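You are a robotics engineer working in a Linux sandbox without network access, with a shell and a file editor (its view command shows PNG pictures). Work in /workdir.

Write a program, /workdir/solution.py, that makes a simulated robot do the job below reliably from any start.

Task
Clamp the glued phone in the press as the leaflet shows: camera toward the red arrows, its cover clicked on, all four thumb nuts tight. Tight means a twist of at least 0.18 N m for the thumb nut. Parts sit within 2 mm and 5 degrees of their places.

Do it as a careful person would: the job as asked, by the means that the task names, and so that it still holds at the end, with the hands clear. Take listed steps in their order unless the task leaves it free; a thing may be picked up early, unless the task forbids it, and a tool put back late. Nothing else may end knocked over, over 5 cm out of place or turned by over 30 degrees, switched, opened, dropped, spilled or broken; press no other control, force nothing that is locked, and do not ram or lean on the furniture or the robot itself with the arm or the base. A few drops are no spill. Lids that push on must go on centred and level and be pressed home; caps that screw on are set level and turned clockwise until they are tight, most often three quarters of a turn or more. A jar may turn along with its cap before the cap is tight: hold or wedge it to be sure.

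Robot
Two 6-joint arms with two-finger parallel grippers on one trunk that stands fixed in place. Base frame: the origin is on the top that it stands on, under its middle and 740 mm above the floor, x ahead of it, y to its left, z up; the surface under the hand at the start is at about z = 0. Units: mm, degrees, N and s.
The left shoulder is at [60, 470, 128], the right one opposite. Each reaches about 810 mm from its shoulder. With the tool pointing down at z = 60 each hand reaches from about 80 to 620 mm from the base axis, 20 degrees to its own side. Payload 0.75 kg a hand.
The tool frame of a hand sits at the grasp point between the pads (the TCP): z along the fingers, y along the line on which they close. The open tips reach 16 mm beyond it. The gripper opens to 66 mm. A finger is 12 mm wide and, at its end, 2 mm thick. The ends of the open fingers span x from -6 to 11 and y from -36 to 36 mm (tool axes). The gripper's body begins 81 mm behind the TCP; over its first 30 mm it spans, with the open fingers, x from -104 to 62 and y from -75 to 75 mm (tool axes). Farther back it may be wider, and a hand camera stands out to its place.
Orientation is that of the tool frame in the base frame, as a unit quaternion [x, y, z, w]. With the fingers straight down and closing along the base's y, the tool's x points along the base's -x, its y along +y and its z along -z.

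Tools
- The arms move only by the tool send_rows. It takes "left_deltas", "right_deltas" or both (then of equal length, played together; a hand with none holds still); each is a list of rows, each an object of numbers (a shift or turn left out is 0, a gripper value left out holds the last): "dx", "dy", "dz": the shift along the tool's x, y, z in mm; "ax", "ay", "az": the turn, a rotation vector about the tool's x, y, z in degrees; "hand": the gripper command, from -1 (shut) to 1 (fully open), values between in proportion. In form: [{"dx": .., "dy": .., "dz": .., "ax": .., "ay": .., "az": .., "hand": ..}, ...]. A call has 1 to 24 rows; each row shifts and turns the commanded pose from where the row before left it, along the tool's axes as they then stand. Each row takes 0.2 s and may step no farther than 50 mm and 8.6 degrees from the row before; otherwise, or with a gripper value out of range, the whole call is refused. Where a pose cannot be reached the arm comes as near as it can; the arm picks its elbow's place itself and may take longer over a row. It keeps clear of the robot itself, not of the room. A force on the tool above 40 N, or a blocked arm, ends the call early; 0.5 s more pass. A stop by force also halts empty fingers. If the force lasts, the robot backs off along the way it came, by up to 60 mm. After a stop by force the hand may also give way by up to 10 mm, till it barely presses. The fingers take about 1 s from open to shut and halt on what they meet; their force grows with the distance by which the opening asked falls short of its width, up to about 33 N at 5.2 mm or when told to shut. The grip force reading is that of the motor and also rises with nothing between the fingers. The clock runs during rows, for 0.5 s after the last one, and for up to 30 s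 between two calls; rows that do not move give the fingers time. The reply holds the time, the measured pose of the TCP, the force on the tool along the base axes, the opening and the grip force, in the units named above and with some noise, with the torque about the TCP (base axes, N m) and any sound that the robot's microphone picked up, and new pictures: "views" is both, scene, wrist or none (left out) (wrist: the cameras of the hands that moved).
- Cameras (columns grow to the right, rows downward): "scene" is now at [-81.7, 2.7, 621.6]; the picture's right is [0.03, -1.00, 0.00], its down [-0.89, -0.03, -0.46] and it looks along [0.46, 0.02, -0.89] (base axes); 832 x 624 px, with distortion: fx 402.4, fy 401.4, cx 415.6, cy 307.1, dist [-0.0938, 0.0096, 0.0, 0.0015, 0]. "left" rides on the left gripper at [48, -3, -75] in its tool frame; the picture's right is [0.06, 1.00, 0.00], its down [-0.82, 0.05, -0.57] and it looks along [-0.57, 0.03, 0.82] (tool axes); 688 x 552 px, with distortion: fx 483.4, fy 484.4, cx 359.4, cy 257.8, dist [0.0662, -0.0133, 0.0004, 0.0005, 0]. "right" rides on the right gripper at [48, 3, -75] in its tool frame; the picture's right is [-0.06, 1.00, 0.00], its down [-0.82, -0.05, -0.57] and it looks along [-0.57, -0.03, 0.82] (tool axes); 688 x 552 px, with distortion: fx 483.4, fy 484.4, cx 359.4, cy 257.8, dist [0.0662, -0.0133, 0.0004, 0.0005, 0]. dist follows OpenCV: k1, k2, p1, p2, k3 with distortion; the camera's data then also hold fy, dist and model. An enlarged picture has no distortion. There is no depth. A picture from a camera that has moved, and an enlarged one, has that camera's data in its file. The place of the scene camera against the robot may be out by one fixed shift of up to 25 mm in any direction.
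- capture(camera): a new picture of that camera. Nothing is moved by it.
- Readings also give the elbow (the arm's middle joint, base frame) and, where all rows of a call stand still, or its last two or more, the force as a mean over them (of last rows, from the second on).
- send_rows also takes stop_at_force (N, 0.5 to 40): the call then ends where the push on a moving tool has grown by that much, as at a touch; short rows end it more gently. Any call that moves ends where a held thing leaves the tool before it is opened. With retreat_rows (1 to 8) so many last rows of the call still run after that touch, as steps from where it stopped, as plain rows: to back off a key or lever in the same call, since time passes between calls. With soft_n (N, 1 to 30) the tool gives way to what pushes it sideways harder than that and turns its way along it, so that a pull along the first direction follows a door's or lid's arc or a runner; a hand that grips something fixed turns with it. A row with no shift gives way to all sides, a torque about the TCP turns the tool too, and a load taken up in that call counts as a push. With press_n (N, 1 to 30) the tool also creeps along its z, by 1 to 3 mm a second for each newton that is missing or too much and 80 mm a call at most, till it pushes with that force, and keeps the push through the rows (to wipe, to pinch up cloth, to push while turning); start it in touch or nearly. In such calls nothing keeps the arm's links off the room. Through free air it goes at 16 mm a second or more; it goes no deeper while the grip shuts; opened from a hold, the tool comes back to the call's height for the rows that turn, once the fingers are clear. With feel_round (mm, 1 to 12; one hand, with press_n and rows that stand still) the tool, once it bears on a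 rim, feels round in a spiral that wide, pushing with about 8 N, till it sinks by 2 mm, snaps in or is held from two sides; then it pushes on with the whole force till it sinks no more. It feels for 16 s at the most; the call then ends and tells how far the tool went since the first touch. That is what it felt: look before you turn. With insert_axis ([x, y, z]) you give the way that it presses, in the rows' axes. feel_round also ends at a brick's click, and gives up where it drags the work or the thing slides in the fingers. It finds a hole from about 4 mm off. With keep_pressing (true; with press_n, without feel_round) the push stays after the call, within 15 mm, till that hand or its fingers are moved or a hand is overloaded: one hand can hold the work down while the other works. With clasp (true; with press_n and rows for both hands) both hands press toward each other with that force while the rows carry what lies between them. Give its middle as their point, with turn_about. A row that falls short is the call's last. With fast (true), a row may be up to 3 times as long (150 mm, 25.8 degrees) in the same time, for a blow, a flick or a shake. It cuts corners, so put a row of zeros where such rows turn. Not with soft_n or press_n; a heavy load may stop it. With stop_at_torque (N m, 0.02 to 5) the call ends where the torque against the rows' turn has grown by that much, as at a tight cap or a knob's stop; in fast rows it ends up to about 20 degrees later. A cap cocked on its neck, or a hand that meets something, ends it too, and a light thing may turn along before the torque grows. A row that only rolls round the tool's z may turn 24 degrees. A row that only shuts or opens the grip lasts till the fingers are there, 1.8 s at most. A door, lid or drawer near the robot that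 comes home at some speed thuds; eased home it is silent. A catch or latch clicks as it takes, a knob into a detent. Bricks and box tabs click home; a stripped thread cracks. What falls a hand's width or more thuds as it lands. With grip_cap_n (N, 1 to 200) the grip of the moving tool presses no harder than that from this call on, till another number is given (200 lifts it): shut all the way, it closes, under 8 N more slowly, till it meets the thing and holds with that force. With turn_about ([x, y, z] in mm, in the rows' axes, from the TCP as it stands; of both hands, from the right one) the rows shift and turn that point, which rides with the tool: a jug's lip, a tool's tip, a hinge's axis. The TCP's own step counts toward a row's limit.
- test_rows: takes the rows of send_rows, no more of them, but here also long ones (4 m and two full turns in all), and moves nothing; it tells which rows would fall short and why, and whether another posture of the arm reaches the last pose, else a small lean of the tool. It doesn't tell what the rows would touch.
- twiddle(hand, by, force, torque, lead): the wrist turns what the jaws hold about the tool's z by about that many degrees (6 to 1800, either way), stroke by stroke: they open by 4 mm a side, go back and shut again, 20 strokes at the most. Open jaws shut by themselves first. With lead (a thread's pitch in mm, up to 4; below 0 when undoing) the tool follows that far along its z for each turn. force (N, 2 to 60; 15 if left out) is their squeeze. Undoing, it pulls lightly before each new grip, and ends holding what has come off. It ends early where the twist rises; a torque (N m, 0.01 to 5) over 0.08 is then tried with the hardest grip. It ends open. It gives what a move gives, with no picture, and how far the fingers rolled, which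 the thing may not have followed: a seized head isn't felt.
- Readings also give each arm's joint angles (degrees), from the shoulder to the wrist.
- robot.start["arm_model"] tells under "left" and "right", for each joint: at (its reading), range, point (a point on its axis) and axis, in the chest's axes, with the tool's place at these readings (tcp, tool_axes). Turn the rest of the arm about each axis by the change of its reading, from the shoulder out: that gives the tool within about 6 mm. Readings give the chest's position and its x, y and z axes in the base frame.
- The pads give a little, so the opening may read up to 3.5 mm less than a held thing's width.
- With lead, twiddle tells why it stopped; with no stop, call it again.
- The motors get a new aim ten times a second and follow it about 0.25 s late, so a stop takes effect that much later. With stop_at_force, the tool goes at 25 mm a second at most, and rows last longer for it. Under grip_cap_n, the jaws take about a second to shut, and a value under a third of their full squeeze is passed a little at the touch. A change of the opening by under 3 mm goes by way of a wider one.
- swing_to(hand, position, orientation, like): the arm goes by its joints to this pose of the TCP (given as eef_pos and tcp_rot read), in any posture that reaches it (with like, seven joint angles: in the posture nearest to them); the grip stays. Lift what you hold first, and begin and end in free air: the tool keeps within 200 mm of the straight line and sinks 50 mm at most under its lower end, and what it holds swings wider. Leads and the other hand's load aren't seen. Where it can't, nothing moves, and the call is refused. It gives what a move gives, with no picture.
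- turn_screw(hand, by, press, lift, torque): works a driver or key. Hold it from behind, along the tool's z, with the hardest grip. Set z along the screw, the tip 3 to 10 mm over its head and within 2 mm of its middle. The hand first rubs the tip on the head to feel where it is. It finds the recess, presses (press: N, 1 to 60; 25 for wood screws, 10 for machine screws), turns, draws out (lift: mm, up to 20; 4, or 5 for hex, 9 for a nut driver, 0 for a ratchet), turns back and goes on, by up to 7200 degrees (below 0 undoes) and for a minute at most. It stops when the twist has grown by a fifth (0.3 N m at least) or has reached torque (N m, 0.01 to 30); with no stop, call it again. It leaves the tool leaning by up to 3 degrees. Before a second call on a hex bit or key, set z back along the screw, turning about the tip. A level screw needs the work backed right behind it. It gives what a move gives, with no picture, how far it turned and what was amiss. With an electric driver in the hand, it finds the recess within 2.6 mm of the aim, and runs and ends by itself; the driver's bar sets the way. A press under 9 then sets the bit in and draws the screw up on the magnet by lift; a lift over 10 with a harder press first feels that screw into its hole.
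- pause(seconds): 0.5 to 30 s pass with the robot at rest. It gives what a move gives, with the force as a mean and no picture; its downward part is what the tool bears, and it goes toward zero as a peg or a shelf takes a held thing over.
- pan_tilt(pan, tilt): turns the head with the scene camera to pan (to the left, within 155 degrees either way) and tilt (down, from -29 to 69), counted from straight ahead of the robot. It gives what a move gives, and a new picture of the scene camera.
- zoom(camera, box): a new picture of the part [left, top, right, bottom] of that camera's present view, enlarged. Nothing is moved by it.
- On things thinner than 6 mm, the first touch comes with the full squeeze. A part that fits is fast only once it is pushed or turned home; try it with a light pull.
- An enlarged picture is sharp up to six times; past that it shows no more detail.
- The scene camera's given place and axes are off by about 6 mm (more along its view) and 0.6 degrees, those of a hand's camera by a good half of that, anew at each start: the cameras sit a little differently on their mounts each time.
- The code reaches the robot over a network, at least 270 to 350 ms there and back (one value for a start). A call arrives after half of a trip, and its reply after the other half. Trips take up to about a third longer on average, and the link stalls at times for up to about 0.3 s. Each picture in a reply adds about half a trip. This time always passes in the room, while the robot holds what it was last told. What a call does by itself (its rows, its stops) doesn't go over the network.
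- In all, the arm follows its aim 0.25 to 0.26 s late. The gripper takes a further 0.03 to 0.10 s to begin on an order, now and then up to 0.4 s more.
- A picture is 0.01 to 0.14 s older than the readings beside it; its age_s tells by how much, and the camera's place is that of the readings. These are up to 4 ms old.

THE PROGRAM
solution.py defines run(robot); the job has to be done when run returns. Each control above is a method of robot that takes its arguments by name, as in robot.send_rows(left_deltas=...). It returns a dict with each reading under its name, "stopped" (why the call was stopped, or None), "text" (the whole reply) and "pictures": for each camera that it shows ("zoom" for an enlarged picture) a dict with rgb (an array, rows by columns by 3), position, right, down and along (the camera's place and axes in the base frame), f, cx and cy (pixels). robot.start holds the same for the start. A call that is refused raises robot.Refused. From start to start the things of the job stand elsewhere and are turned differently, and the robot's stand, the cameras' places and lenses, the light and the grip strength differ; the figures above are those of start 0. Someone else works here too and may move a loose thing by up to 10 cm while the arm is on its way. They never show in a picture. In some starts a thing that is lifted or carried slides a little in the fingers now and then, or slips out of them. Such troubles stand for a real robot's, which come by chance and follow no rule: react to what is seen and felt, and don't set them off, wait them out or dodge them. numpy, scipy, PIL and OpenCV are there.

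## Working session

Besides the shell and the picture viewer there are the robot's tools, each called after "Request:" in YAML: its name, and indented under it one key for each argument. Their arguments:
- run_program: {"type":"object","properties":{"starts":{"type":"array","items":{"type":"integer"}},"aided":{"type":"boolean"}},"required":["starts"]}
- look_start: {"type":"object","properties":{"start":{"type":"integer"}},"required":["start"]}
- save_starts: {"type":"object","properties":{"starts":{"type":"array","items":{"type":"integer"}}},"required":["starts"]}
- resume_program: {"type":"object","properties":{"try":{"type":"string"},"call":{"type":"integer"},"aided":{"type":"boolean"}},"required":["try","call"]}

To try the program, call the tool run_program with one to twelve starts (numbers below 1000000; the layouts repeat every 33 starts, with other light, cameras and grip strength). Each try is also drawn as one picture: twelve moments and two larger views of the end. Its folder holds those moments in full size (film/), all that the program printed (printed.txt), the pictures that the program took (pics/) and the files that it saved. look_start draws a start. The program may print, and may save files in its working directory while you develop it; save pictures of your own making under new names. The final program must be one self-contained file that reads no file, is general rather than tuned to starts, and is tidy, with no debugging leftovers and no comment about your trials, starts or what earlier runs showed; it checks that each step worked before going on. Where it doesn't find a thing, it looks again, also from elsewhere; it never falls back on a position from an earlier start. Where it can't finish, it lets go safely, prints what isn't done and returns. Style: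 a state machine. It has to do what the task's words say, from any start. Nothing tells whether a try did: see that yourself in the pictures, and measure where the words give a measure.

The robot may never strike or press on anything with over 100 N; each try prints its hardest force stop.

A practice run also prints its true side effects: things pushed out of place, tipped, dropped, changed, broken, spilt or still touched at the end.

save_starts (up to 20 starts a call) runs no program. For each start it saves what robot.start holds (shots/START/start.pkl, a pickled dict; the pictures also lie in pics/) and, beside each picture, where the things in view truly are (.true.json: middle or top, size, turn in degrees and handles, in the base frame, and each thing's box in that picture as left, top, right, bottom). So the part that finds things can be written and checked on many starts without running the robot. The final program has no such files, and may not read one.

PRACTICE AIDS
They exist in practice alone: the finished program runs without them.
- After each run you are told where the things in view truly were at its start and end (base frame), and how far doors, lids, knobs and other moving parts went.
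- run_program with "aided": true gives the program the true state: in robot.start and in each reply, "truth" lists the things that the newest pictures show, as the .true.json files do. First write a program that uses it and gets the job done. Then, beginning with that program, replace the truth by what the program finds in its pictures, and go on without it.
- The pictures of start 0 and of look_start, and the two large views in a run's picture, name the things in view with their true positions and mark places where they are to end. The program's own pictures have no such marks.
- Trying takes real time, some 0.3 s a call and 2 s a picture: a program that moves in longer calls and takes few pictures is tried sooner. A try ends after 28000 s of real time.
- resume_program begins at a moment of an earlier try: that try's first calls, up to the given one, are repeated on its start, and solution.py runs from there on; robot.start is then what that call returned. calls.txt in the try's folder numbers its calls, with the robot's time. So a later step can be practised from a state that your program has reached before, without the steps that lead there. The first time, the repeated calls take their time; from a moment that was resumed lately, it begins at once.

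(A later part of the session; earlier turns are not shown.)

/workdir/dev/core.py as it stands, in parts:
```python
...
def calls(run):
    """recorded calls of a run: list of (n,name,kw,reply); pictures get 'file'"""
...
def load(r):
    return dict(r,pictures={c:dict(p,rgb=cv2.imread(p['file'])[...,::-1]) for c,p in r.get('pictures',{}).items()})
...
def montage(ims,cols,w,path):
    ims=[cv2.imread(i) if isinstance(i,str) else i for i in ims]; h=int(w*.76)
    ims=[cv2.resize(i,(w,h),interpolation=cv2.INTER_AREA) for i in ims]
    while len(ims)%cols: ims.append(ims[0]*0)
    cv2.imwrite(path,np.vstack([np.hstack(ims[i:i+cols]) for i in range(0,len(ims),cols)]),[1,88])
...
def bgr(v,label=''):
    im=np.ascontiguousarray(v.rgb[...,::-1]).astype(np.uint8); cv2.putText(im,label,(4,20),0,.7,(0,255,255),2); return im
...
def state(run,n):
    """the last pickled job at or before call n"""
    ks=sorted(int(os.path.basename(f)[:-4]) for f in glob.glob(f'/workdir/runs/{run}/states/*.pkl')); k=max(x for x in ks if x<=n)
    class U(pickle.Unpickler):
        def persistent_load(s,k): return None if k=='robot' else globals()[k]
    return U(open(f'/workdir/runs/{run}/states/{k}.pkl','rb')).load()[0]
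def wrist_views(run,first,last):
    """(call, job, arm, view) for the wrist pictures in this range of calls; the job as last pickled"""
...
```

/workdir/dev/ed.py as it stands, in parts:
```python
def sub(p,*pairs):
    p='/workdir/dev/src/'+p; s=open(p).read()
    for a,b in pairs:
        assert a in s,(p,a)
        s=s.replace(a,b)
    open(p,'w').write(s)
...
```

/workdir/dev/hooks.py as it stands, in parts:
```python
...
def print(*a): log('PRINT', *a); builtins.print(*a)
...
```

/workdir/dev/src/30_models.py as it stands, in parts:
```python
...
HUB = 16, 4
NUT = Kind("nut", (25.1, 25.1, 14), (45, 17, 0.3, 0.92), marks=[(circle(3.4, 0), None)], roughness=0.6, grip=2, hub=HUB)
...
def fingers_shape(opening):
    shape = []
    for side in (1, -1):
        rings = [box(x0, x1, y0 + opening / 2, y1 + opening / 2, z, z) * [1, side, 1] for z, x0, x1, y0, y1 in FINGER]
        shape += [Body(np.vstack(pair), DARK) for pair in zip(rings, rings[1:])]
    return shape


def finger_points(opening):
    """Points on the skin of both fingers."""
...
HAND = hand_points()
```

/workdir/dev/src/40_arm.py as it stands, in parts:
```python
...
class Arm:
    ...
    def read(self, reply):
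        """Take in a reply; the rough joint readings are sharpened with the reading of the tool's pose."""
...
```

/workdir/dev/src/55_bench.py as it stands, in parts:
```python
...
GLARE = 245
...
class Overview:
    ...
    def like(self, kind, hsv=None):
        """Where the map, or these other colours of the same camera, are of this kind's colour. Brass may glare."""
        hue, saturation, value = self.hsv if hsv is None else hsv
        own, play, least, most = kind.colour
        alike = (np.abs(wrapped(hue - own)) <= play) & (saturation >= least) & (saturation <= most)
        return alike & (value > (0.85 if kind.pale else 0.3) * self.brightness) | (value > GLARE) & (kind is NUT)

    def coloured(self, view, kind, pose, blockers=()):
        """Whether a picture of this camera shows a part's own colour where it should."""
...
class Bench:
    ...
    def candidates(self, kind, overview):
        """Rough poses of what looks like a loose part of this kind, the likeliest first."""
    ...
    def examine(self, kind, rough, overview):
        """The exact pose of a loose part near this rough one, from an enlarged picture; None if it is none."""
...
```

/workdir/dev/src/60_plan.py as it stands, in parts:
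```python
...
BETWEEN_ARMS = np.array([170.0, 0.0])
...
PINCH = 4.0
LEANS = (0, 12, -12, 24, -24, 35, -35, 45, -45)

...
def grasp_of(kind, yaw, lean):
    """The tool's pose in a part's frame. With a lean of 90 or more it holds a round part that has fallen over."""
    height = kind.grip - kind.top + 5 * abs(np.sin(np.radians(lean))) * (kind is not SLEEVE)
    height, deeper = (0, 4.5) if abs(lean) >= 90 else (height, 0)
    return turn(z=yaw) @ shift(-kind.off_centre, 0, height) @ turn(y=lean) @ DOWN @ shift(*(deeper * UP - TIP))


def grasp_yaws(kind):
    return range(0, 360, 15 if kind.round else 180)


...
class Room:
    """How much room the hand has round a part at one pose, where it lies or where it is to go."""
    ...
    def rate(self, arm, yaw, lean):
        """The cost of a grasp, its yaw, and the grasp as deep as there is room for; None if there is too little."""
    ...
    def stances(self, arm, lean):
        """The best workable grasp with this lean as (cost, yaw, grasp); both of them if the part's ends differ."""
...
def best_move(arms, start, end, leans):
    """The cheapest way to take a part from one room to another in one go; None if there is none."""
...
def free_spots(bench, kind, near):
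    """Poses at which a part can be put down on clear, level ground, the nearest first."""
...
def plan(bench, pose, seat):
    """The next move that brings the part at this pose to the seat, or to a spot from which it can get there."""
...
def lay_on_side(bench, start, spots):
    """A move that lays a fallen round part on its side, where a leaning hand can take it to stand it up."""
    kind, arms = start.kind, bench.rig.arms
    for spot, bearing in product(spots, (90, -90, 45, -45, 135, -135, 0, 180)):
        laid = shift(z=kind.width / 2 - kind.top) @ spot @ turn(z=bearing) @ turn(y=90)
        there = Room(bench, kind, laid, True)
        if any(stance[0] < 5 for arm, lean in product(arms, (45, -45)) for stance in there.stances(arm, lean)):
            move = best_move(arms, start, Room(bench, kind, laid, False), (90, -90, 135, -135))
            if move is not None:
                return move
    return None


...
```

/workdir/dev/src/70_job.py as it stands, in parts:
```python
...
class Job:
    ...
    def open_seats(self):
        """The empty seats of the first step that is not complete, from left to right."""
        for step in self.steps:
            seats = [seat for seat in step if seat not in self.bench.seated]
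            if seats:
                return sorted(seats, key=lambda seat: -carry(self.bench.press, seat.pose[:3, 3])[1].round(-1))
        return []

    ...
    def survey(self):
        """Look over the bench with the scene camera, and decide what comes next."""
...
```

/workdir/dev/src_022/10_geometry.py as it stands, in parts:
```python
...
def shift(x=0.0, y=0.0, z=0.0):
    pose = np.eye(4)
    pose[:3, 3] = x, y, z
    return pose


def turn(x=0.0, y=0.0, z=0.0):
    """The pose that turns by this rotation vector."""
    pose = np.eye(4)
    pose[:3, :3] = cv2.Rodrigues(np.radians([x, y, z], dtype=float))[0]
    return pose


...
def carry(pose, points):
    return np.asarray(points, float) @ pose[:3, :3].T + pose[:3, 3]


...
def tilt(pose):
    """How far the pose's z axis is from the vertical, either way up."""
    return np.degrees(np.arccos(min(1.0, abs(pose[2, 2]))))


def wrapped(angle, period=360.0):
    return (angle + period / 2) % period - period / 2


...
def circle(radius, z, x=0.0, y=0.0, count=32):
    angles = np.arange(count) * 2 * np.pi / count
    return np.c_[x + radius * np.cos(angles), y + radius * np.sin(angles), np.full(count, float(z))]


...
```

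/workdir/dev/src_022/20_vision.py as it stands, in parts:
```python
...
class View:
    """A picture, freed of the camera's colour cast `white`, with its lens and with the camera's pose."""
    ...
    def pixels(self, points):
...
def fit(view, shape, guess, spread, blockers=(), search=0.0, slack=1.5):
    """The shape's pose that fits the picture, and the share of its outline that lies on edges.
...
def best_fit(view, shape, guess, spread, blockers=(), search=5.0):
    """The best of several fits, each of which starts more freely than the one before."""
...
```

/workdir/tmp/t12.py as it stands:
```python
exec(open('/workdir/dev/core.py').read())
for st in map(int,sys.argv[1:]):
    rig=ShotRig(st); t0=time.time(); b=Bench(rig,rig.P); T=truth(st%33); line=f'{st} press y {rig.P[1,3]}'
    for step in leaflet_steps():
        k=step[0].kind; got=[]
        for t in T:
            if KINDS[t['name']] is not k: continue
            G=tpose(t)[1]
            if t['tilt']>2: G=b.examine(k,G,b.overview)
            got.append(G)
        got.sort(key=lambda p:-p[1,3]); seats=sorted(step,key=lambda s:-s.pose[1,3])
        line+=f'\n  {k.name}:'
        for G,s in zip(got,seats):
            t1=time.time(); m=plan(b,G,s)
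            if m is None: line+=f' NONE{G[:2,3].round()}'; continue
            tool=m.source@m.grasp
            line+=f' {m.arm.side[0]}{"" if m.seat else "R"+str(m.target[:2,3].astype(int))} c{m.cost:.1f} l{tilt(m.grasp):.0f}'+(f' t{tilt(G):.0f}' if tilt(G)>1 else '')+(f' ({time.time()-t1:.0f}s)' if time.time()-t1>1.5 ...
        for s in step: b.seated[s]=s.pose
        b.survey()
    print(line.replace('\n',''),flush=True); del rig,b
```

```bash
cd /workdir && cat tmp/t30.py tmp/t29.py; python3 -c "
import pickle
exec(open('/workdir/dev/core.py').read())
d=pickle.load(open('tmp/nutviews.pkl','rb')); print(len(d), [type(x) for x in d[0]])"; (python3 tmp/t12.py 4 5 7 10 11 12 > tmp/o1.txt 2>&1 &) ; sleep 1
```

```text
exec(open('/workdir/dev/core.py').read())
import re
S=[]
for run in ['022_start0','022_start24','022_start4','022_start18','022_start9','022_start3']:
    L=open(f'runs/{run}/log.txt').read()
    for m in re.finditer(r'\[(\d+) \d+s\] == fetch nut \w+ from \[(.*?)\] t0.*\n\[(\d+) \d+s\] +fit take_hold \S+ \[(.*?)\]',L):
        n=int(m[3]); src=np.array(m[2].split(),float); d=np.array(m[4].split(),float)
        for k,job,arm,v in wrist_views(run,n,n):
            v.rgb=v.rgb/arm.white.astype(np.float32); v.rgb=v.rgb.astype(np.float32); z=7.0 if src[2]<10 else 13.0
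            S.append((v,shift(src[0]+d[0]-0.0,src[1]+d[1],z),[arm.fingers]))
pickle.dump([(v.__dict__,p,b[0][1]) for v,p,b in S],open('tmp/nutviews.pkl','wb')); print(len(S))
def nutshape(R,h,top=7.0,rough=0.5):
    face=circle(R,top); return [Body(np.vstack([face,circle(R,top-h)]),roughness=rough),Body(face,facing=UP,roughness=rough),Body(np.vstack([circle(8,top-h),circle(8,-top)])),Body(circle(3.4,top),None,UP)]
for R in (12.3,12.6,12.9):
  for h in (8,9,10,11,13.9):
    res=[best_fit(v,nutshape(R,h),p,[4,4,3,0,0,0],b,4) for v,p,b in S]
    dz=np.array([r[0][2,3]-p[2,3] for r,(v,p,b) in zip(res,S)])
    print(R,h,f'share {np.mean([r[1] for r in res]):.3f} min {np.min([r[1] for r in res]):.2f} dz {dz.mean():.2f} sd {dz.std():.2f}',flush=True)
exec(open('/workdir/dev/core.py').read())
im=cv2.imread('runs/022_start3/pics/565_scene.png'); c=im[426:466,509:549]
print(im[446,519:540:2][:,::-1].tolist())
job=state('022_start3',524); v=View(load([r for n,nm,kw,r in calls('runs/022_start3') if n==527][0])['pictures']['scene'],job.rig.scene.pose)
U=v.pixels(np.dstack([MAP_POINTS,np.full(MAP_CELLS,13.)])); print(MAP_POINTS[np.unravel_index(np.linalg.norm(U-[529,446],axis=-1).argmin(),MAP_CELLS)])
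out=[cv2.resize(c,(400,400),interpolation=cv2.INTER_CUBIC)]
for r,n,(x,y,h) in (('022_start30',488,(363,200,80)),('022_start30',447,(363,120,70)),('022_start30',488,(345,455,55)),('022_start30',427,(353,455,55)),('022_start30',481,(363,125,70))):
    out.append(cv2.resize(cv2.imread(pic(r,n))[y-h:y+h,x-h:x+h],(400,400),interpolation=cv2.INTER_CUBIC))
cv2.imwrite('tmp/a.jpg',np.vstack([np.hstack(out[:3]),np.hstack(out[3:])]))
28 [<class 'dict'>, <class 'numpy.ndarray'>, <class 'numpy.ndarray'>]
```

```bash
cd /workdir && cat > tmp/t32.py <<'EOF'
exec(open('/workdir/dev/core.py').read())
def both(view,pose,blockers):
    ways = pose, pose @ shift(z=HUB[1]) @ turn(y=180)
    return [fit(view, NUT.details, way, [0.2] * 3 + [0] * 3, [(NUT.shape[:1], way), *blockers], slack=0.5)[1] for way in ways]
R=[]
for d,p,tool in pickle.load(open('tmp/nutviews.pkl','rb')):
    v=View.__new__(View); v.__dict__.update(d); v.blurs={}
    b=[(fingers_shape(36),tool)]
    pose,share=best_fit(v,NUT.shape,p,[4,4,.25,.5,.5,3],b,8)
    R.append([share,*both(v,pose,b)])
print(np.array(R).T)
ims=[]
for n,job,arm,v in wrist_views('022_start30',440,490):
    v.rgb=(v.rgb/arm.white).astype(np.float32)
    if job.move is None: continue
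    src=job.move.source
    print(n,src[:3,3],tilt(src))
    ims.append(bgr(v,str(n)))
montage(ims,4,400,'tmp/a.jpg')
EOF
python3 tmp/t32.py; grep -n "==" runs/022_start30/log.txt | tail -30 | cut -c1-170
```

```text
[[0.92 0.96 0.95 0.90 0.68 0.90 0.84 0.81 0.93 0.95 0.90 0.96 0.79 0.93 0.75 0.94 0.94 0.86 0.85 0.85 0.99 0.87 0.79 0.86 0.86 0.92 0.80 0.86]
 [0.73 1.00 1.00 1.00 0.60 1.00 0.93 0.50 1.00 1.00 1.00 1.00 0.60 1.00 0.67 1.00 1.00 1.00 1.00 0.67 1.00 1.00 0.71 1.00 1.00 1.00 0.62 1.00]
 [0.21 0.24 0.14 0.22 0.13 0.20 0.02 0.16 0.25 0.23 0.23 0.17 0.21 0.12 0.25 0.18 0.02 0.22 0.22 0.05 0.06 0.05 0.17 0.21 0.18 0.06 0.20 0.21]]
447 [ 288.37 -249.74   13.32] 0.0
454 [ 288.37 -249.74   13.32] 0.0
481 [233.70 -51.70  16.76] 20.586785345095258
488 [147.10  -9.11   6.80] 0.0
1146:[951 1977s] == tighten 
1167:[968 2007s] == recover nut right from [342.04 -17.74  66.95] t0 to [342.29 -17.33  65.80] lean 0 cost 0.0 seat
1169:[970 2010s] == survey nut right from [342.04 -17.74  66.95] t0 to [342.29 -17.33  65.80] lean 0 cost 0.0 seat
1173:[975 2023s] == tighten 
1188:[988 2046s] == survey nut left from [342.88  76.80  65.32] t0 to [342.78  76.87  65.80] lean 0 cost 0.0 seat
1192:[992 2054s] == tighten 
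1210:[1009 2086s] == recover nut right from [271.35 -17.69  66.23] t0 to [270.87 -17.57  65.80] lean 0 cost 0.0 seat
1212:[1011 2088s] == survey nut right from [271.35 -17.69  66.23] t0 to [270.87 -17.57  65.80] lean 0 cost 0.0 seat
1216:[1016 2102s] == tighten 
1232:[1031 2131s] == survey nut left from [271.62  76.95  64.84] t0 to [271.50  77.24  65.80] lean 0 cost 0.0 seat
1236:[1033 2135s] == tighten 
1252:[1048 2163s] == survey nut right from [339.99 -20.16  66.87] t0 to [340.15 -19.66  65.80] lean 0 cost 0.0 seat
1256:[1050 2167s] == tighten 
1270:[1062 2189s] == survey nut left from [341.66  76.39  65.46] t0 to [341.69  76.47  65.80] lean 0 cost 0.0 seat
1274:[1066 2196s] == tighten 
1289:[1082 2228s] == recover nut right from [270.67 -17.86  66.47] t0 to [270.19 -17.65  65.80] lean 0 cost 0.0 seat
1291:[1084 2231s] == survey nut right from [270.67 -17.86  66.47] t0 to [270.19 -17.65  65.80] lean 0 cost 0.0 seat
1295:[1089 2244s] == tighten 
1311:[1104 2274s] == recover nut left from [270.72  78.04  64.77] t0 to [270.64  78.33  65.80] lean 0 cost 0.0 seat
1313:[1106 2277s] == survey nut left from [270.72  78.04  64.77] t0 to [270.64  78.33  65.80] lean 0 cost 0.0 seat
1325:[1112 2284s] == tighten 
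1346:[1132 2334s] == recover nut right from [331.23  -8.43  66.73] t0 to [331.34  -8.02  65.80] lean 0 cost 0.0 seat
1348:[1134 2337s] == survey nut right from [331.23  -8.43  66.73] t0 to [331.34  -8.02  65.80] lean 0 cost 0.0 seat
1352:[1139 2350s] == tighten 
1364:[1149 2369s] == survey nut left from [337.94  84.10  65.42] t0 to [338.01  84.19  65.80] lean 0 cost 0.0 seat
1368:[1153 2376s] == tighten 
1385:[1169 2406s] == survey nut right from [259.24  -4.65  66.60] t0 to [258.82  -4.39  65.80] lean 0 cost 0.0 seat
1389:[1171 2410s] == tighten 
1401:[1181 2430s] == give_up nut left from [268.59  91.05  64.79] t0 to [268.49  91.33  65.80] lean 0 cost 0.0 seat
1404:[1188 2443s] == finish nut left from [268.59  91.05  64.79] t0 to [268.49  91.33  65.80] lean 0 cost 0.0 seat
```

View /workdir/tmp/a.jpg

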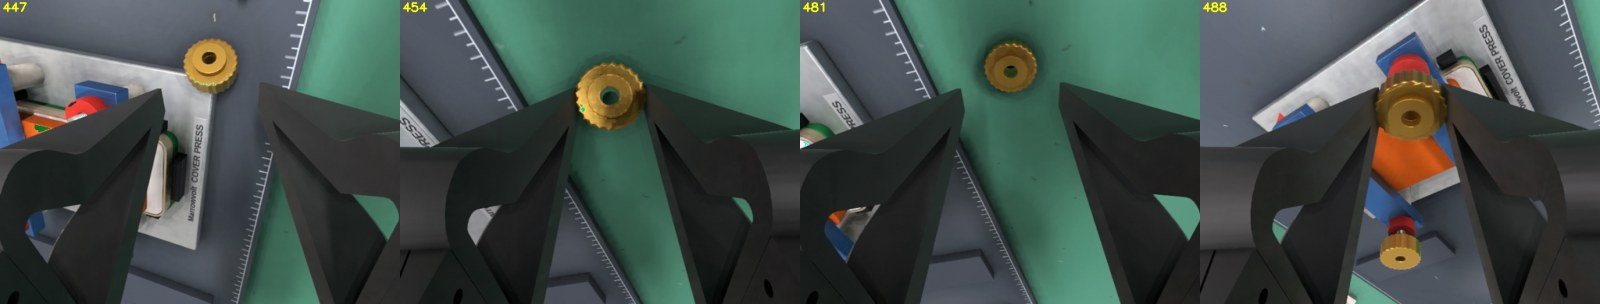

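```bash
cd /workdir && cat > tmp/t32.py <<'EOF'
exec(open('/workdir/dev/core.py').read())
def both(view,pose,blockers):
    ways = pose, pose @ shift(z=HUB[1]) @ turn(y=180)
    return [fit(view, NUT.details, way, [0.2] * 3 + [0] * 3, [(NUT.shape[:1], way), *blockers], slack=0.5)[1] for way in ways]
for n,job,arm,v in wrist_views('022_start30',481,481):
    v.rgb=(v.rgb/arm.white).astype(np.float32)
    for g in (shift(147.1,-9.1,7), shift(147.1,-9.1,7)@turn(y=180)):
        pose,share=best_fit(v,NUT.shape,g,[4,4,.25,.5,.5,3],[arm.fingers],8)
        print(n,pose[:3,3],pose[2,2],share,both(v,pose,[arm.fingers]))
class Cam:
    def __init__(s,full,zoom): s.full,s.zoom=full,zoom
    def look(s,points=None): return s.full if points is None else s.zoom
def scene(run,first,last):
    job=state(run,last); out=[]
    for n,nm,kw,r in calls('runs/'+run):
        if first<=n<=last and isinstance(r,dict) and kw.get('camera')=='scene':
            out.append((n,nm,View(list(load(r)['pictures'].values())[0],job.rig.scene.pose,job.rig.white)))
    return job,out
for run,a,b in (('022_start30',438,445),('022_start30',470,479),('022_start3',524,530)):
    job,V=scene(run,a,b); print(run,[(n,nm) for n,nm,v in V])
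    full=[v for n,nm,v in V if nm=='capture'][-1]; job.rig.look=lambda points=None: full
    b=job.bench; b.survey(); C=b.candidates(NUT,b.overview); print([c[:3,3] for c in C])
    for c in C:
        zs=[v for n,nm,v in V if nm=='zoom' and np.abs(v.pixels(c[:3,3])-[416,312]).max()<150]
        if not zs: continue
        b.overview.camera=Cam(full,zs[-1]); p=b.examine(NUT,c,b.overview)
        print('  ',c[:3,3],None if p is None else (p[:3,3],p[:3,2]))
        if p is not None and p[2,2]<0:
            t=time.time(); m=plan(b,p,job.open_seats()[0]); print('   plan',None if m is None else (m.arm.side,m.lean,m.cost,m.target[:3,3],m.target[:3,2]),time.time()-t)
            if m:
                t=time.time(); m=plan(b,m.target,job.open_seats()[0]); print('   plan',None if m is None else (m.arm.side,m.lean,m.cost,m.target[:3,3],m.target[:3,2]),time.time()-t)
EOF
python3 tmp/t32.py; cat tmp/o1.txt
```

```text
481 [147.68  -8.58   6.49] 0.999992520976732 0.8267716535433071 [1.0, 0.6153846153846154]
481 [147.95  -7.51   7.65] -0.9999718614661585 0.8260869565217391 [0.62, 1.0]
022_start30 [(443, 'zoom'), (444, 'capture'), (445, 'zoom')]
[array([236.39, -51.80,  13.00]), array([322.01, 488.48,   7.00]), array([269.75, 488.48,   7.00]), array([295.88, 365.87,   7.00]), array([338.09, 396.02,   7.00]), array([261.72, 416.12,   7.00]), array([267.74, 452.30,   7.00]), array([295.88, 490.49,   7.00])]
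   [236.39 -51.80  13.00] (array([233.31, -52.92,  19.21]), array([ 0.09,  0.61, -0.79]))
   plan ('right', -135, np.float64(9.697032809196077), array([140.00, -30.00,  12.55]), array([0.71, 0.71, 0.00])) 0.5220022201538086
   plan ('left', 90, np.float64(7.286981281917218), array([150.00,   0.00,  12.55]), array([0.71, 0.71, 0.00])) 0.27688050270080566
022_start30 [(477, 'zoom'), (478, 'capture'), (479, 'zoom')]
[array([149.16,  -7.98,   7.00]), array([322.01, 488.48,   7.00]), array([269.75, 488.48,   7.00]), array([297.89, 365.87,   7.00]), array([338.09, 396.02,   7.00]), array([261.72, 416.12,   7.00]), array([267.74, 452.30,   7.00]), array([283.82, 387.98,   7.00])]
   [149.16  -7.98   7.00] (array([148.41,  -9.15,   7.00]), array([-0.00,  0.00, -1.00]))
   plan None 2.480440855026245
022_start3 [(526, 'zoom'), (527, 'capture'), (528, 'zoom'), (529, 'zoom'), (530, 'zoom')]
[array([ 364.19, -452.25,    7.00]), array([ 279.78, -444.21,    7.00]), array([516.93, 446.12,   7.00]), array([  36.59, -154.80,    7.00]), array([609.38, 283.33,   7.00]), array([ 372.23, -359.80,    7.00]), array([559.14, 428.03,   7.00]), array([474.72, 419.99,   7.00])]
4 press y -25.0  green pad: l c2.1 l0;  phone: l c2.4 l0;  cover: l c2.4 l0;  orange pad: l c2.6 l0;  sleeve: r c2.5 l0; r c3.8 l12; r c3.3 l12; rR[140 -20] c4.0 l35;  bar: r c0.8 l0; r c0.6 l0;  ring: lR[140 -20] c0.8 l0 t21; l c2.0 l12; r c0.3 l0; r c0.1 l0;  nut: r c1.0 l0; rR[130 -10] c4.1 l35;
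5 press y 25.0  green pad: l c1.1 l0;  phone: l c1.1 l0;  cover: l c1.1 l0;  orange pad: l c1.1 l0;  sleeve: l c1.6 l0; l c3.6 l12; rR[210 -50] c6.5 l45 t89; rR[150   0] c2.9 l24;  bar: r c2.1 l12; r c0.9 l0;  ring: l c2.8 l12; rR[150   0] c1.5 l12; r c0.6 l0; r c0.2 l0;  nut: l c0.6 l0; rR[140   0] c0.0 l0;
7 press y 25.0  green pad: l c1.1 l0;  phone: l c1.1 l0;  cover: l c1.1 l0;  orange pad: l c1.0 l0 t5;  sleeve: l c3.5 l12; rR[160   0] c0.0 l0; r c2.2 l0; r c1.6 l0;  bar: r c2.1 l12; r c0.9 l0;  ring: l c2.0 l12; rR[150   0] c2.0 l12; r c0.9 l0; r c0.1 l0;  nut: l c0.0 l0; l c2.1 l12;
10 press y 25.0  green pad: l c1.1 l0;  phone: l c1.1 l0;  cover: l c1.1 l0;  orange pad: l c1.2 l0 t10;  sleeve: l c1.6 l0; l c3.3 l12; r c2.2 l0; r c1.6 l0;  bar: r c2.1 l12; r c0.9 l0;  ring: l c0.1 l0; l c3.5 l12; r c0.9 l0; r c1.1 l0;  nut: r c3.1 l12; rR[150   0] c9.6 l35 t41;
11 press y 25.0  green pad: l c1.1 l0;  phone: l c1.1 l0;  cover: l c1.1 l0;  orange pad: l c5.2 l0;  sleeve: l c1.6 l0; l c1.6 l0; r c2.2 l0; r c1.6 l0;  bar: r c2.1 l12; r c0.9 l0;  ring: l c0.7 l0; l c1.8 l12; r c1.7 l12; r c0.1 l0;  nut: r c3.7 l12; rR[150  30] c0.3 l0 t3;
12 press y 75.0  green pad: l c0.9 l0;  phone: l c0.9 l0;  cover: l c0.9 l0;  orange pad: l c0.9 l0 t9;  sleeve: l c1.6 l0; rR[160   0] c2.5 l24; r c3.4 l12; r c2.4 l0;  bar: r c3.4 l24; r c2.2 l12;  ring: l c0.3 l0; rR[150   0] c1.1 l0; rR[150   0] c1.0 l0 t24; r c0.8 l0;  nut: l c1.6 l12; rR[150  10] c0.2 l0;
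```

```bash
cd /workdir && cat > tmp/t33.py <<'EOF'
exec(open('/workdir/tmp/t32.py').read().split("for n,job,arm,v in wrist_views")[0])
exec('class Cam'+open('/workdir/tmp/t32.py').read().split("class Cam")[1].split("for run,a,b")[0])
ims=[]
for run,a,b in (('022_start3',524,530),('022_start30',470,479)):
    job,V=scene(run,a,b); full=[v for n,nm,v in V if nm=='capture'][-1]; job.rig.look=lambda points=None: full
    b=job.bench; b.survey(); C=b.candidates(NUT,b.overview); im=bgr(full)
    for i,c in enumerate(C): u=full.pixels(c[:3,3]).astype(int); cv2.circle(im,tuple(map(int,u)),12,(255,0,255),1); cv2.putText(im,str(i),(int(u[0])+12,int(u[1])),0,.5,(255,0,255),2)
    ims.append(im)
montage(ims,2,800,'tmp/a.jpg')
p=shift(148.4,-9.2,7)@turn(y=180)
st=Room(b,NUT,p,True)
for arm in job.rig.arms:
    for lean in (90,-90,135,-135): print(arm.side,lean,[(round(c,1),y) for c,y,g in st.stances(arm,lean)], sum(st.rate(arm,y,lean) is not None for y in grasp_yaws(NUT)))
spots=list(islice(free_spots(b,NUT,BETWEEN_ARMS),12)); print([s[:2,3] for s in spots])
for spot in spots[:12]:
  for bearing in (90,-90,45,-45,135,-135,0,180):
    laid = shift(z=NUT.width / 2 - NUT.top) @ spot @ turn(z=bearing) @ turn(y=90)
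    there=Room(b,NUT,laid,True); e=Room(b,NUT,laid,False)
    A=[(arm.side[0],l,round(float(s[0]),1)) for arm,l in product(job.rig.arms,(45,-45)) for s in there.stances(arm,l)]
    B=[(arm.side[0],l,round(float(s[0]),1)) for arm,l in product(job.rig.arms,(135,-135)) for s in e.stances(arm,l)]
    if A and B: print(spot[:2,3],bearing,A,B)
EOF
python3 tmp/t33.py
```

```text
left 90 [] 0
left -90 [] 0
left 135 [(np.float64(1.5), 120)] 10
left -135 [] 0
right 90 [] 0
right -90 [] 0
right 135 [(np.float64(1.5), 240)] 10
right -135 [] 0
[array([150.00,  50.00]), array([120.00,  40.00]), array([150.00, -70.00]), array([110.00, -50.00]), array([140.00,  80.00]), array([100.00,  10.00]), array([110.00,  70.00]), array([120.00, -80.00]), array([ 80.00, -60.00]), array([80.00, 60.00]), array([ 150.00, -110.00]), array([150.00, 110.00])]
[150.00 -70.00] 45 [('l', 45, 1.3)] [('r', -135, 1.0)]
[150.00 -70.00] -135 [('r', 45, 1.0)] [('l', -135, 2.9), ('r', -135, 3.6)]
[140.00  80.00] -45 [('r', 45, 1.2)] [('l', -135, 1.0)]
[140.00  80.00] 135 [('l', 45, 1.0)] [('r', -135, 2.8)]
[120.00 -80.00] 45 [('l', 45, 1.1)] [('r', -135, 1.0)]
[120.00 -80.00] -135 [('r', 45, 1.0)] [('l', -135, 2.4), ('r', -135, 2.8)]
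[ 150.00 -110.00] 45 [('l', 45, 1.1), ('r', 45, 1.5)] [('r', -135, 1.0)]
[ 150.00 -110.00] -135 [('r', 45, 1.0)] [('l', -135, 2.5), ('r', -135, 2.8)]
[ 150.00 -110.00] 0 [('r', 45, 1.3)] [('r', -135, 1.2)]
[ 150.00 -110.00] 180 [('r', 45, 1.2), ('r', -45, 1.3)] [('r', -135, 2.7)]
[150.00 110.00] 0 [('l', 45, 1.4)] [('l', -135, 1.2)]
[150.00 110.00] 180 [('l', 45, 1.2), ('l', -45, 1.3)] [('l', -135, 2.8)]
```

View /workdir/tmp/a.jpg

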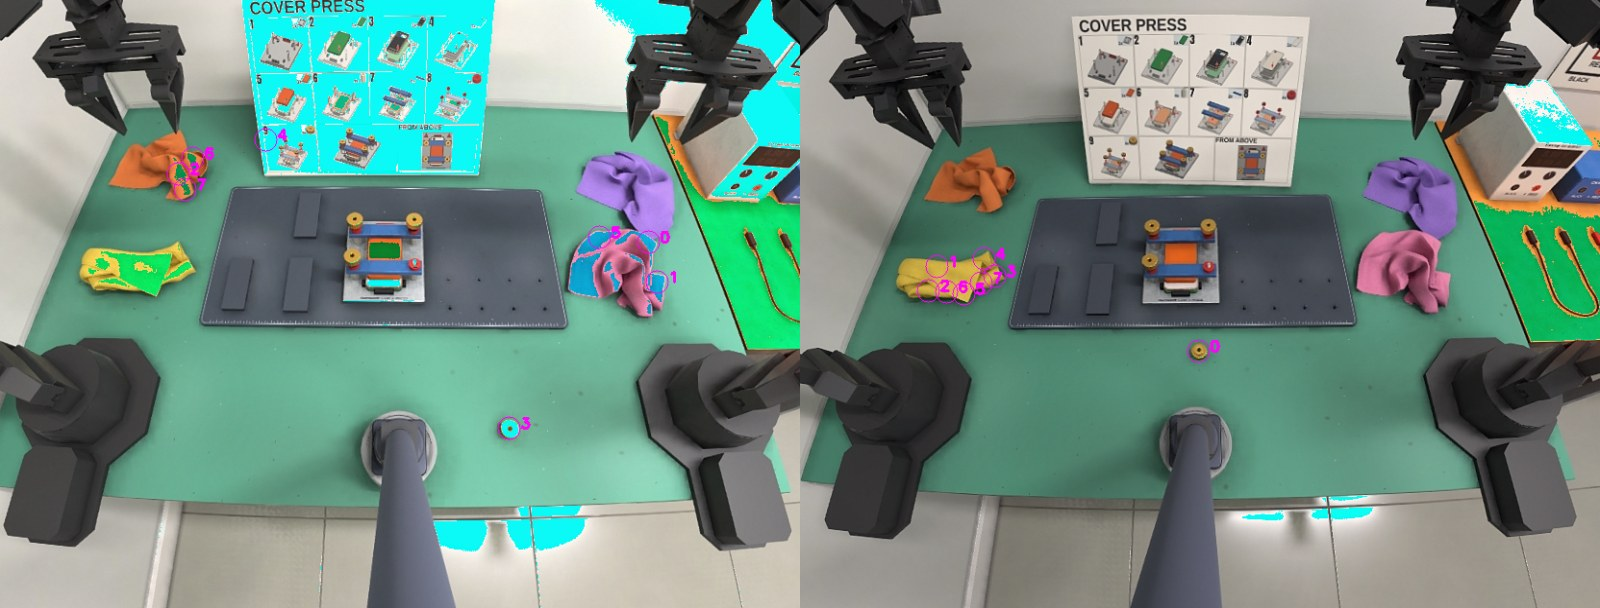

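```bash
cd /workdir && cat > tmp/e1.py <<'EOF'
exec(open('dev/ed.py').read())
sub('55_bench.py',('''        alike = (np.abs(wrapped(hue - own)) <= play) & (saturation >= least) & (saturation <= most)
        return alike & (value > (0.85 if kind.pale else 0.3) * self.brightness) | (value > GLARE) & (kind is NUT)
''','''        alike = (np.abs(wrapped(hue - own)) <= play) & (saturation >= least) & (saturation <= most)
        glaring = (value > GLARE) & (saturation < least) & (kind is NUT)
        return alike & (value > (0.85 if kind.pale else 0.3) * self.brightness) | glaring
'''))
sub('60_plan.py',('LEANS = (0, 12, -12, 24, -24, 35, -35, 45, -45)','LEANS = (0, 12, -12, 24, -24, 35, -35, 40, 45, -45)'),
('''        there = Room(bench, kind, laid, True)
        if any(stance[0] < 5 for arm, lean in product(arms, (45, -45)) for stance in there.stances(arm, lean)):
            move = best_move(arms, start, Room(bench, kind, laid, False), (90, -90, 135, -135))
            if move is not None:
                return move
''','''        move = best_move(arms, start, Room(bench, kind, laid, False), (90, -90, 130, -140))
        if move is not None:
            onward = best_move(arms, Room(bench, kind, laid, True), Room(bench, kind, spot, False), LEANS[-3:])
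            if onward is not None and onward.cost < 10:
                return move
'''))
EOF
python3 tmp/e1.py; sed -i 's/if 0//' tmp/t32.py; python3 tmp/t32.py | cut -c1-250
```

```text
481 [147.68  -8.58   6.49] 0.999992520976732 0.8267716535433071 [1.0, 0.6153846153846154]
481 [147.95  -7.51   7.65] -0.9999718614661585 0.8260869565217391 [0.62, 1.0]
022_start30 [(443, 'zoom'), (444, 'capture'), (445, 'zoom')]
[array([236.39, -51.80,  13.00]), array([322.01, 488.48,   7.00]), array([269.75, 488.48,   7.00]), array([295.88, 365.87,   7.00]), array([338.09, 396.02,   7.00]), array([261.72, 416.12,   7.00]), array([267.74, 452.30,   7.00]), array([295.88, 490
   [236.39 -51.80  13.00] (array([233.31, -52.92,  19.21]), array([ 0.09,  0.61, -0.79]))
   plan ('right', 130, np.float64(11.585139317339404), array([120.00, -70.00,  12.55]), array([0.71, 0.71, 0.00])) 2.8865747451782227
   plan ('left', 40, np.float64(5.029462657174326), array([140.00, -30.00,   7.00]), array([0.00, 0.00, 1.00])) 0.2237687110900879
022_start30 [(477, 'zoom'), (478, 'capture'), (479, 'zoom')]
[array([149.16,  -7.98,   7.00]), array([322.01, 488.48,   7.00]), array([269.75, 488.48,   7.00]), array([297.89, 365.87,   7.00]), array([338.09, 396.02,   7.00]), array([261.72, 416.12,   7.00]), array([267.74, 452.30,   7.00]), array([283.82, 387
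   [149.16  -7.98   7.00] (array([148.41,  -9.15,   7.00]), array([-0.00,  0.00, -1.00]))
   plan None 0.5358140468597412
022_start3 [(526, 'zoom'), (527, 'capture'), (528, 'zoom'), (529, 'zoom'), (530, 'zoom')]
[array([  36.59, -154.80,    7.00]), array([609.38, 283.33,   7.00]), array([295.85, 373.77,   7.00]), array([317.96, 488.33,   7.00]), array([267.72, 488.33,   7.00]), array([336.05, 403.92,   7.00]), array([ 661.63, -160.83,    7.00]), array([259.6
```

```bash
cd /workdir && cat > tmp/t33.py <<'EOF'
exec(open('/workdir/tmp/t32.py').read().split("for n,job,arm,v in wrist_views")[0])
exec('class Cam'+open('/workdir/tmp/t32.py').read().split("class Cam")[1].split("for run,a,b")[0])
job,V=scene('022_start30',470,479); full=[v for n,nm,v in V if nm=='capture'][-1]; job.rig.look=lambda points=None: full
b=job.bench; b.survey()
p=shift(148.4,-9.2,7)@turn(y=180)
st=Room(b,NUT,p,True)
for arm in job.rig.arms:
    for lean in (130,135,140,-130,-135,-140,-145): print(arm.side,lean,[(round(float(c),1),y) for c,y,g in st.stances(arm,lean)], sum(st.rate(arm,y,lean) is not None for y in grasp_yaws(NUT)))
for lean in (130,135,140,-130,-135,-140,-145):
    g=grasp_of(NUT,0,lean); t=p@g; l=shift(150,0,12.55)@turn(y=90)@turn(z=0 if lean<0 else 180)@g
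    print(lean,tilt(t).round(),carry(t,HAND)[:,2].min(),carry(t,finger_points(36))[:,2].min(),'|',tilt(l).round(),l[2,2],carry(l,HAND)[:,2].min(),carry(l,finger_points(36))[:,2].min())
EOF
python3 tmp/t33.py
```

```text
left 130 [] 7
left 135 [(1.5, 120)] 10
left 140 [(1.2, 105)] 13
left -130 [] 0
left -135 [] 0
left -140 [] 6
left -145 [(1.3, 300)] 10
right 130 [] 7
right 135 [(1.5, 240)] 10
right 140 [(1.2, 255)] 13
right -130 [] 0
right -135 [] 0
right -140 [] 6
right -145 [(1.3, 60)] 10
130 50.0 12.904992826060171 0.09338287446713167 | 40.0 -0.7660444431189779 14.630836752045738 6.049558859953535
135 45.0 21.4956890143242 0.1127799512430272 | 45.0 -0.7071067811865476 2.2969516727950676 6.009262274024431
140 40.0 29.9760642564529 0.18459293120713482 | 50.0 -0.6427876096865395 -9.958901517725742 6.018744651595423
-130 50.0 -15.508901517725727 0.46874465159542744 | 40.0 -0.7660444431189779 35.526064256452926 5.7345929312071355
-135 45.0 -3.253048327204933 0.4592622740244341 | 45.0 -0.7071067811865476 27.045689014324232 5.662779951243028
-140 40.0 9.080836752045748 0.4995588599535363 | 50.0 -0.6427876096865395 18.454992826060195 5.643382874467129
-145 35.0 21.39888540716987 0.5893277280320675 | 55.0 -0.5735764363510458 9.81935607685762 5.676549324345977
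```

```bash
cd /workdir && sed -i 's/(90, -90, 130, -140))/(90, -90, 134, -140))/' dev/src/60_plan.py && cat > tmp/t33.py <<'EOF'
exec(open('/workdir/tmp/t32.py').read().split("for n,job,arm,v in wrist_views")[0])
exec('class Cam'+open('/workdir/tmp/t32.py').read().split("class Cam")[1].split("for run,a,b")[0])
job,V=scene('022_start30',470,479); full=[v for n,nm,v in V if nm=='capture'][-1]; job.rig.look=lambda points=None: full
b=job.bench; b.survey(); seat=job.open_seats()[0]
def say(m): return None if m is None else f'{m.arm.side} lean {m.lean} c{m.cost:.1f} to {m.target[:3,3].round()} z {m.target[:3,2].round(1)} {"SEAT" if m.seat else ""}'
for x,y,z in ((148.4,-9.2,7),(200,-150,7),(100,-200,7),(300,-150,13),(400,-100,13),(230,-60,13),(300,150,13),(180,150,7),(420,-250,13),(420,40,13)):
    p=shift(x,y,z)@turn(y=180); t=time.time(); m=plan(b,p,seat); s=say(m)
    if m: s+=' | '+str(say(plan(b,m.target,seat)))
    print(x,y,s,round(time.time()-t,1))
    p=shift(x,y,z+5.55)@turn(z=x*7)@turn(y=90); m=plan(b,p,seat); print('    side',say(m))
EOF
python3 tmp/t33.py
```

```text
148.4 -9.2 right lean 134 c12.2 to [ 150.00 -110.00   13.00] z [1.00 0.00 0.00]  | right lean 40 c5.5 to [150.00  50.00   7.00] z [0.00 0.00 1.00]  1.1
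    side left lean 90 c8.2 to [120.00  40.00  13.00] z [ 0.70 -0.70  0.00] 
200 -150 right lean -140 c16.9 to [ 150.00 -110.00   13.00] z [1.00 0.00 0.00]  | right lean 40 c5.5 to [150.00  50.00   7.00] z [0.00 0.00 1.00]  1.9
    side right lean 40 c8.1 to [150.00  50.00   7.00] z [0.00 0.00 1.00] 
100 -200 right lean 134 c12.3 to [ 150.00 -110.00   13.00] z [1.00 0.00 0.00]  | right lean 40 c5.5 to [150.00  50.00   7.00] z [0.00 0.00 1.00]  2.6
    side right lean 40 c5.4 to [150.00  50.00   7.00] z [0.00 0.00 1.00] 
300 -150 right lean 134 c12.2 to [ 150.00 -110.00   13.00] z [1.00 0.00 0.00]  | right lean 40 c5.5 to [150.00  50.00   7.00] z [0.00 0.00 1.00]  2.4
    side right lean 40 c5.3 to [150.00  50.00   7.00] z [0.00 0.00 1.00] 
400 -100 right lean 134 c12.1 to [ 150.00 -110.00   13.00] z [1.00 0.00 0.00]  | right lean 40 c5.5 to [150.00  50.00   7.00] z [0.00 0.00 1.00]  1.6
    side right lean 40 c5.3 to [150.00  50.00   7.00] z [0.00 0.00 1.00] 
230 -60 right lean 134 c12.6 to [ 150.00 -110.00   13.00] z [1.00 0.00 0.00]  | right lean 40 c5.5 to [150.00  50.00   7.00] z [0.00 0.00 1.00]  1.6
    side right lean -90 c8.9 to [120.00  40.00  13.00] z [ 0.70 -0.70  0.00] 
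300 150 None 1.6
    side left lean -90 c5.6 to [120.00  40.00  13.00] z [ 0.70 -0.70  0.00] 
180 150 right lean 134 c18.3 to [ 150.00 -110.00   13.00] z [1.00 0.00 0.00]  | right lean 40 c5.5 to [150.00  50.00   7.00] z [0.00 0.00 1.00]  1.8
    side left lean -45 c6.1 to [150.00  50.00   7.00] z [0.00 0.00 1.00] 
420 -250 right lean 134 c12.2 to [ 150.00 -110.00   13.00] z [1.00 0.00 0.00]  | right lean 40 c5.5 to [150.00  50.00   7.00] z [0.00 0.00 1.00]  1.5
    side right lean -90 c6.2 to [120.00  40.00  13.00] z [ 0.70 -0.70  0.00] 
420 40 None 0.8
    side left lean 90 c8.9 to [120.00  40.00  13.00] z [ 0.70 -0.70  0.00] 
```

```bash
cd /workdir; cat dev/x6.py; cat dev/nuts.py; cat tmp/t25.py; cat tmp/o1.txt | tail -1 >/dev/null; (python3 tmp/t12.py 15 18 19 21 24 28 > tmp/o2.txt 2>&1 &)
```

```text
def resumed(job, name):
    global PACE, STOP
    for PACE, STOP in ((13.2, 0.08), (6.5, 0.08), (13.2, 0.04), (6.5, 0.04)):
        log('PARAMS', PACE, STOP)
        try: job.tighten(); job.survey()
        except Setback as e: print('SB', e); job.recover(); job.survey()
import re,sys
def show(run,first=0,last=10**9):
    line=''
    for l in open(f'/workdir/runs/{run}/log.txt'):
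        m=re.match(r'\[(\d+) ',l)
        if not m or not first<=int(m[1])<=last: continue
        if '== tighten' in l: print(line); line=f'[{m[1]}]'
        elif not line: continue
        elif 'inspect nut' in l: line+=' see'+(re.search(r'nut \[.*?\]',l)[0].split()[-2] if 'NOT' not in l else 'NO')
        elif 'roll_to' in l:
            a=re.search(r'roll_to (\S+) at (\S+) twist (\S+) w (\S+) tip-in-press \[(.*?)\]',l); p=[float(x) for x in a[5].split()]
            off=((abs(p[0])-35)**2+(abs(p[1])-48)**2)**.5
            if a[1]=='-160': continue
            if a[1]=='130' and 'draw' not in line[-1:] and prev!='draw': line+=f' {"S" if a[2]!="130" else ""}{a[2] if a[2]!="130" else ""}(z{p[2]:.0f} o{off:.0f}'+(f' w{a[4]}' if float(a[4])<23 else '')+')'
            else: line+=f' {float(a[3])*100:.0f}'
        elif 'set_opening 0' in l: line+=' D'+l.split()[-1]+':'
        elif 'Setback' in l: line+=' !'+l.split(': ')[-1][:22].strip()
        if 'set_opening 0' in l: prev='draw'
        elif 'roll_to -160' in l or 'settle' in l: prev=''
    print(line)
show(sys.argv[1],*map(int,sys.argv[2:]))
exec(open('/workdir/dev/core.py').read())
import re
for run in sys.argv[1:]:
    L=open(f'runs/{run}/log.txt').read(); T=[int(x) for x in re.findall(r'\[(\d+) \d+s\] == tighten',L)]
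    C=[(n,r['truth']) for n,name,kw,r in calls('runs/'+run) if isinstance(r,dict) and r.get('truth')]
    def at(n):
        t=[x for k,x in C if k<=n][-1]; t=t['things'] if isinstance(t,dict) else t
        B=[x for x in t if x['name']=='press bar']; N=[x for x in t if x['name']=='thumb nut']; R=[x for x in t if x['name']=='buffer ring']
        c=np.mean([x['centre'] for x in R],0); p=np.array([x['centre'] for x in R])-c; s=np.sign(p[:,:2])*[35,48]
        yaw=np.degrees(np.arctan2((s[:,0]*p[:,1]-s[:,1]*p[:,0]).sum(),(s*p[:,:2]).sum()))
        return c[:2],yaw,[round(wrapped(x['yaw']-yaw)) for x in N]
    print(run); c0=at(T[0])[0]
    print(' '.join(f'({a[0][0]-c0[0]:.0f},{a[0][1]-c0[1]:.0f},{a[1]:.1f}°|{a[2][0]},{a[2][1]})' for a in map(at,T[:9]+T[12:40:6])))
```

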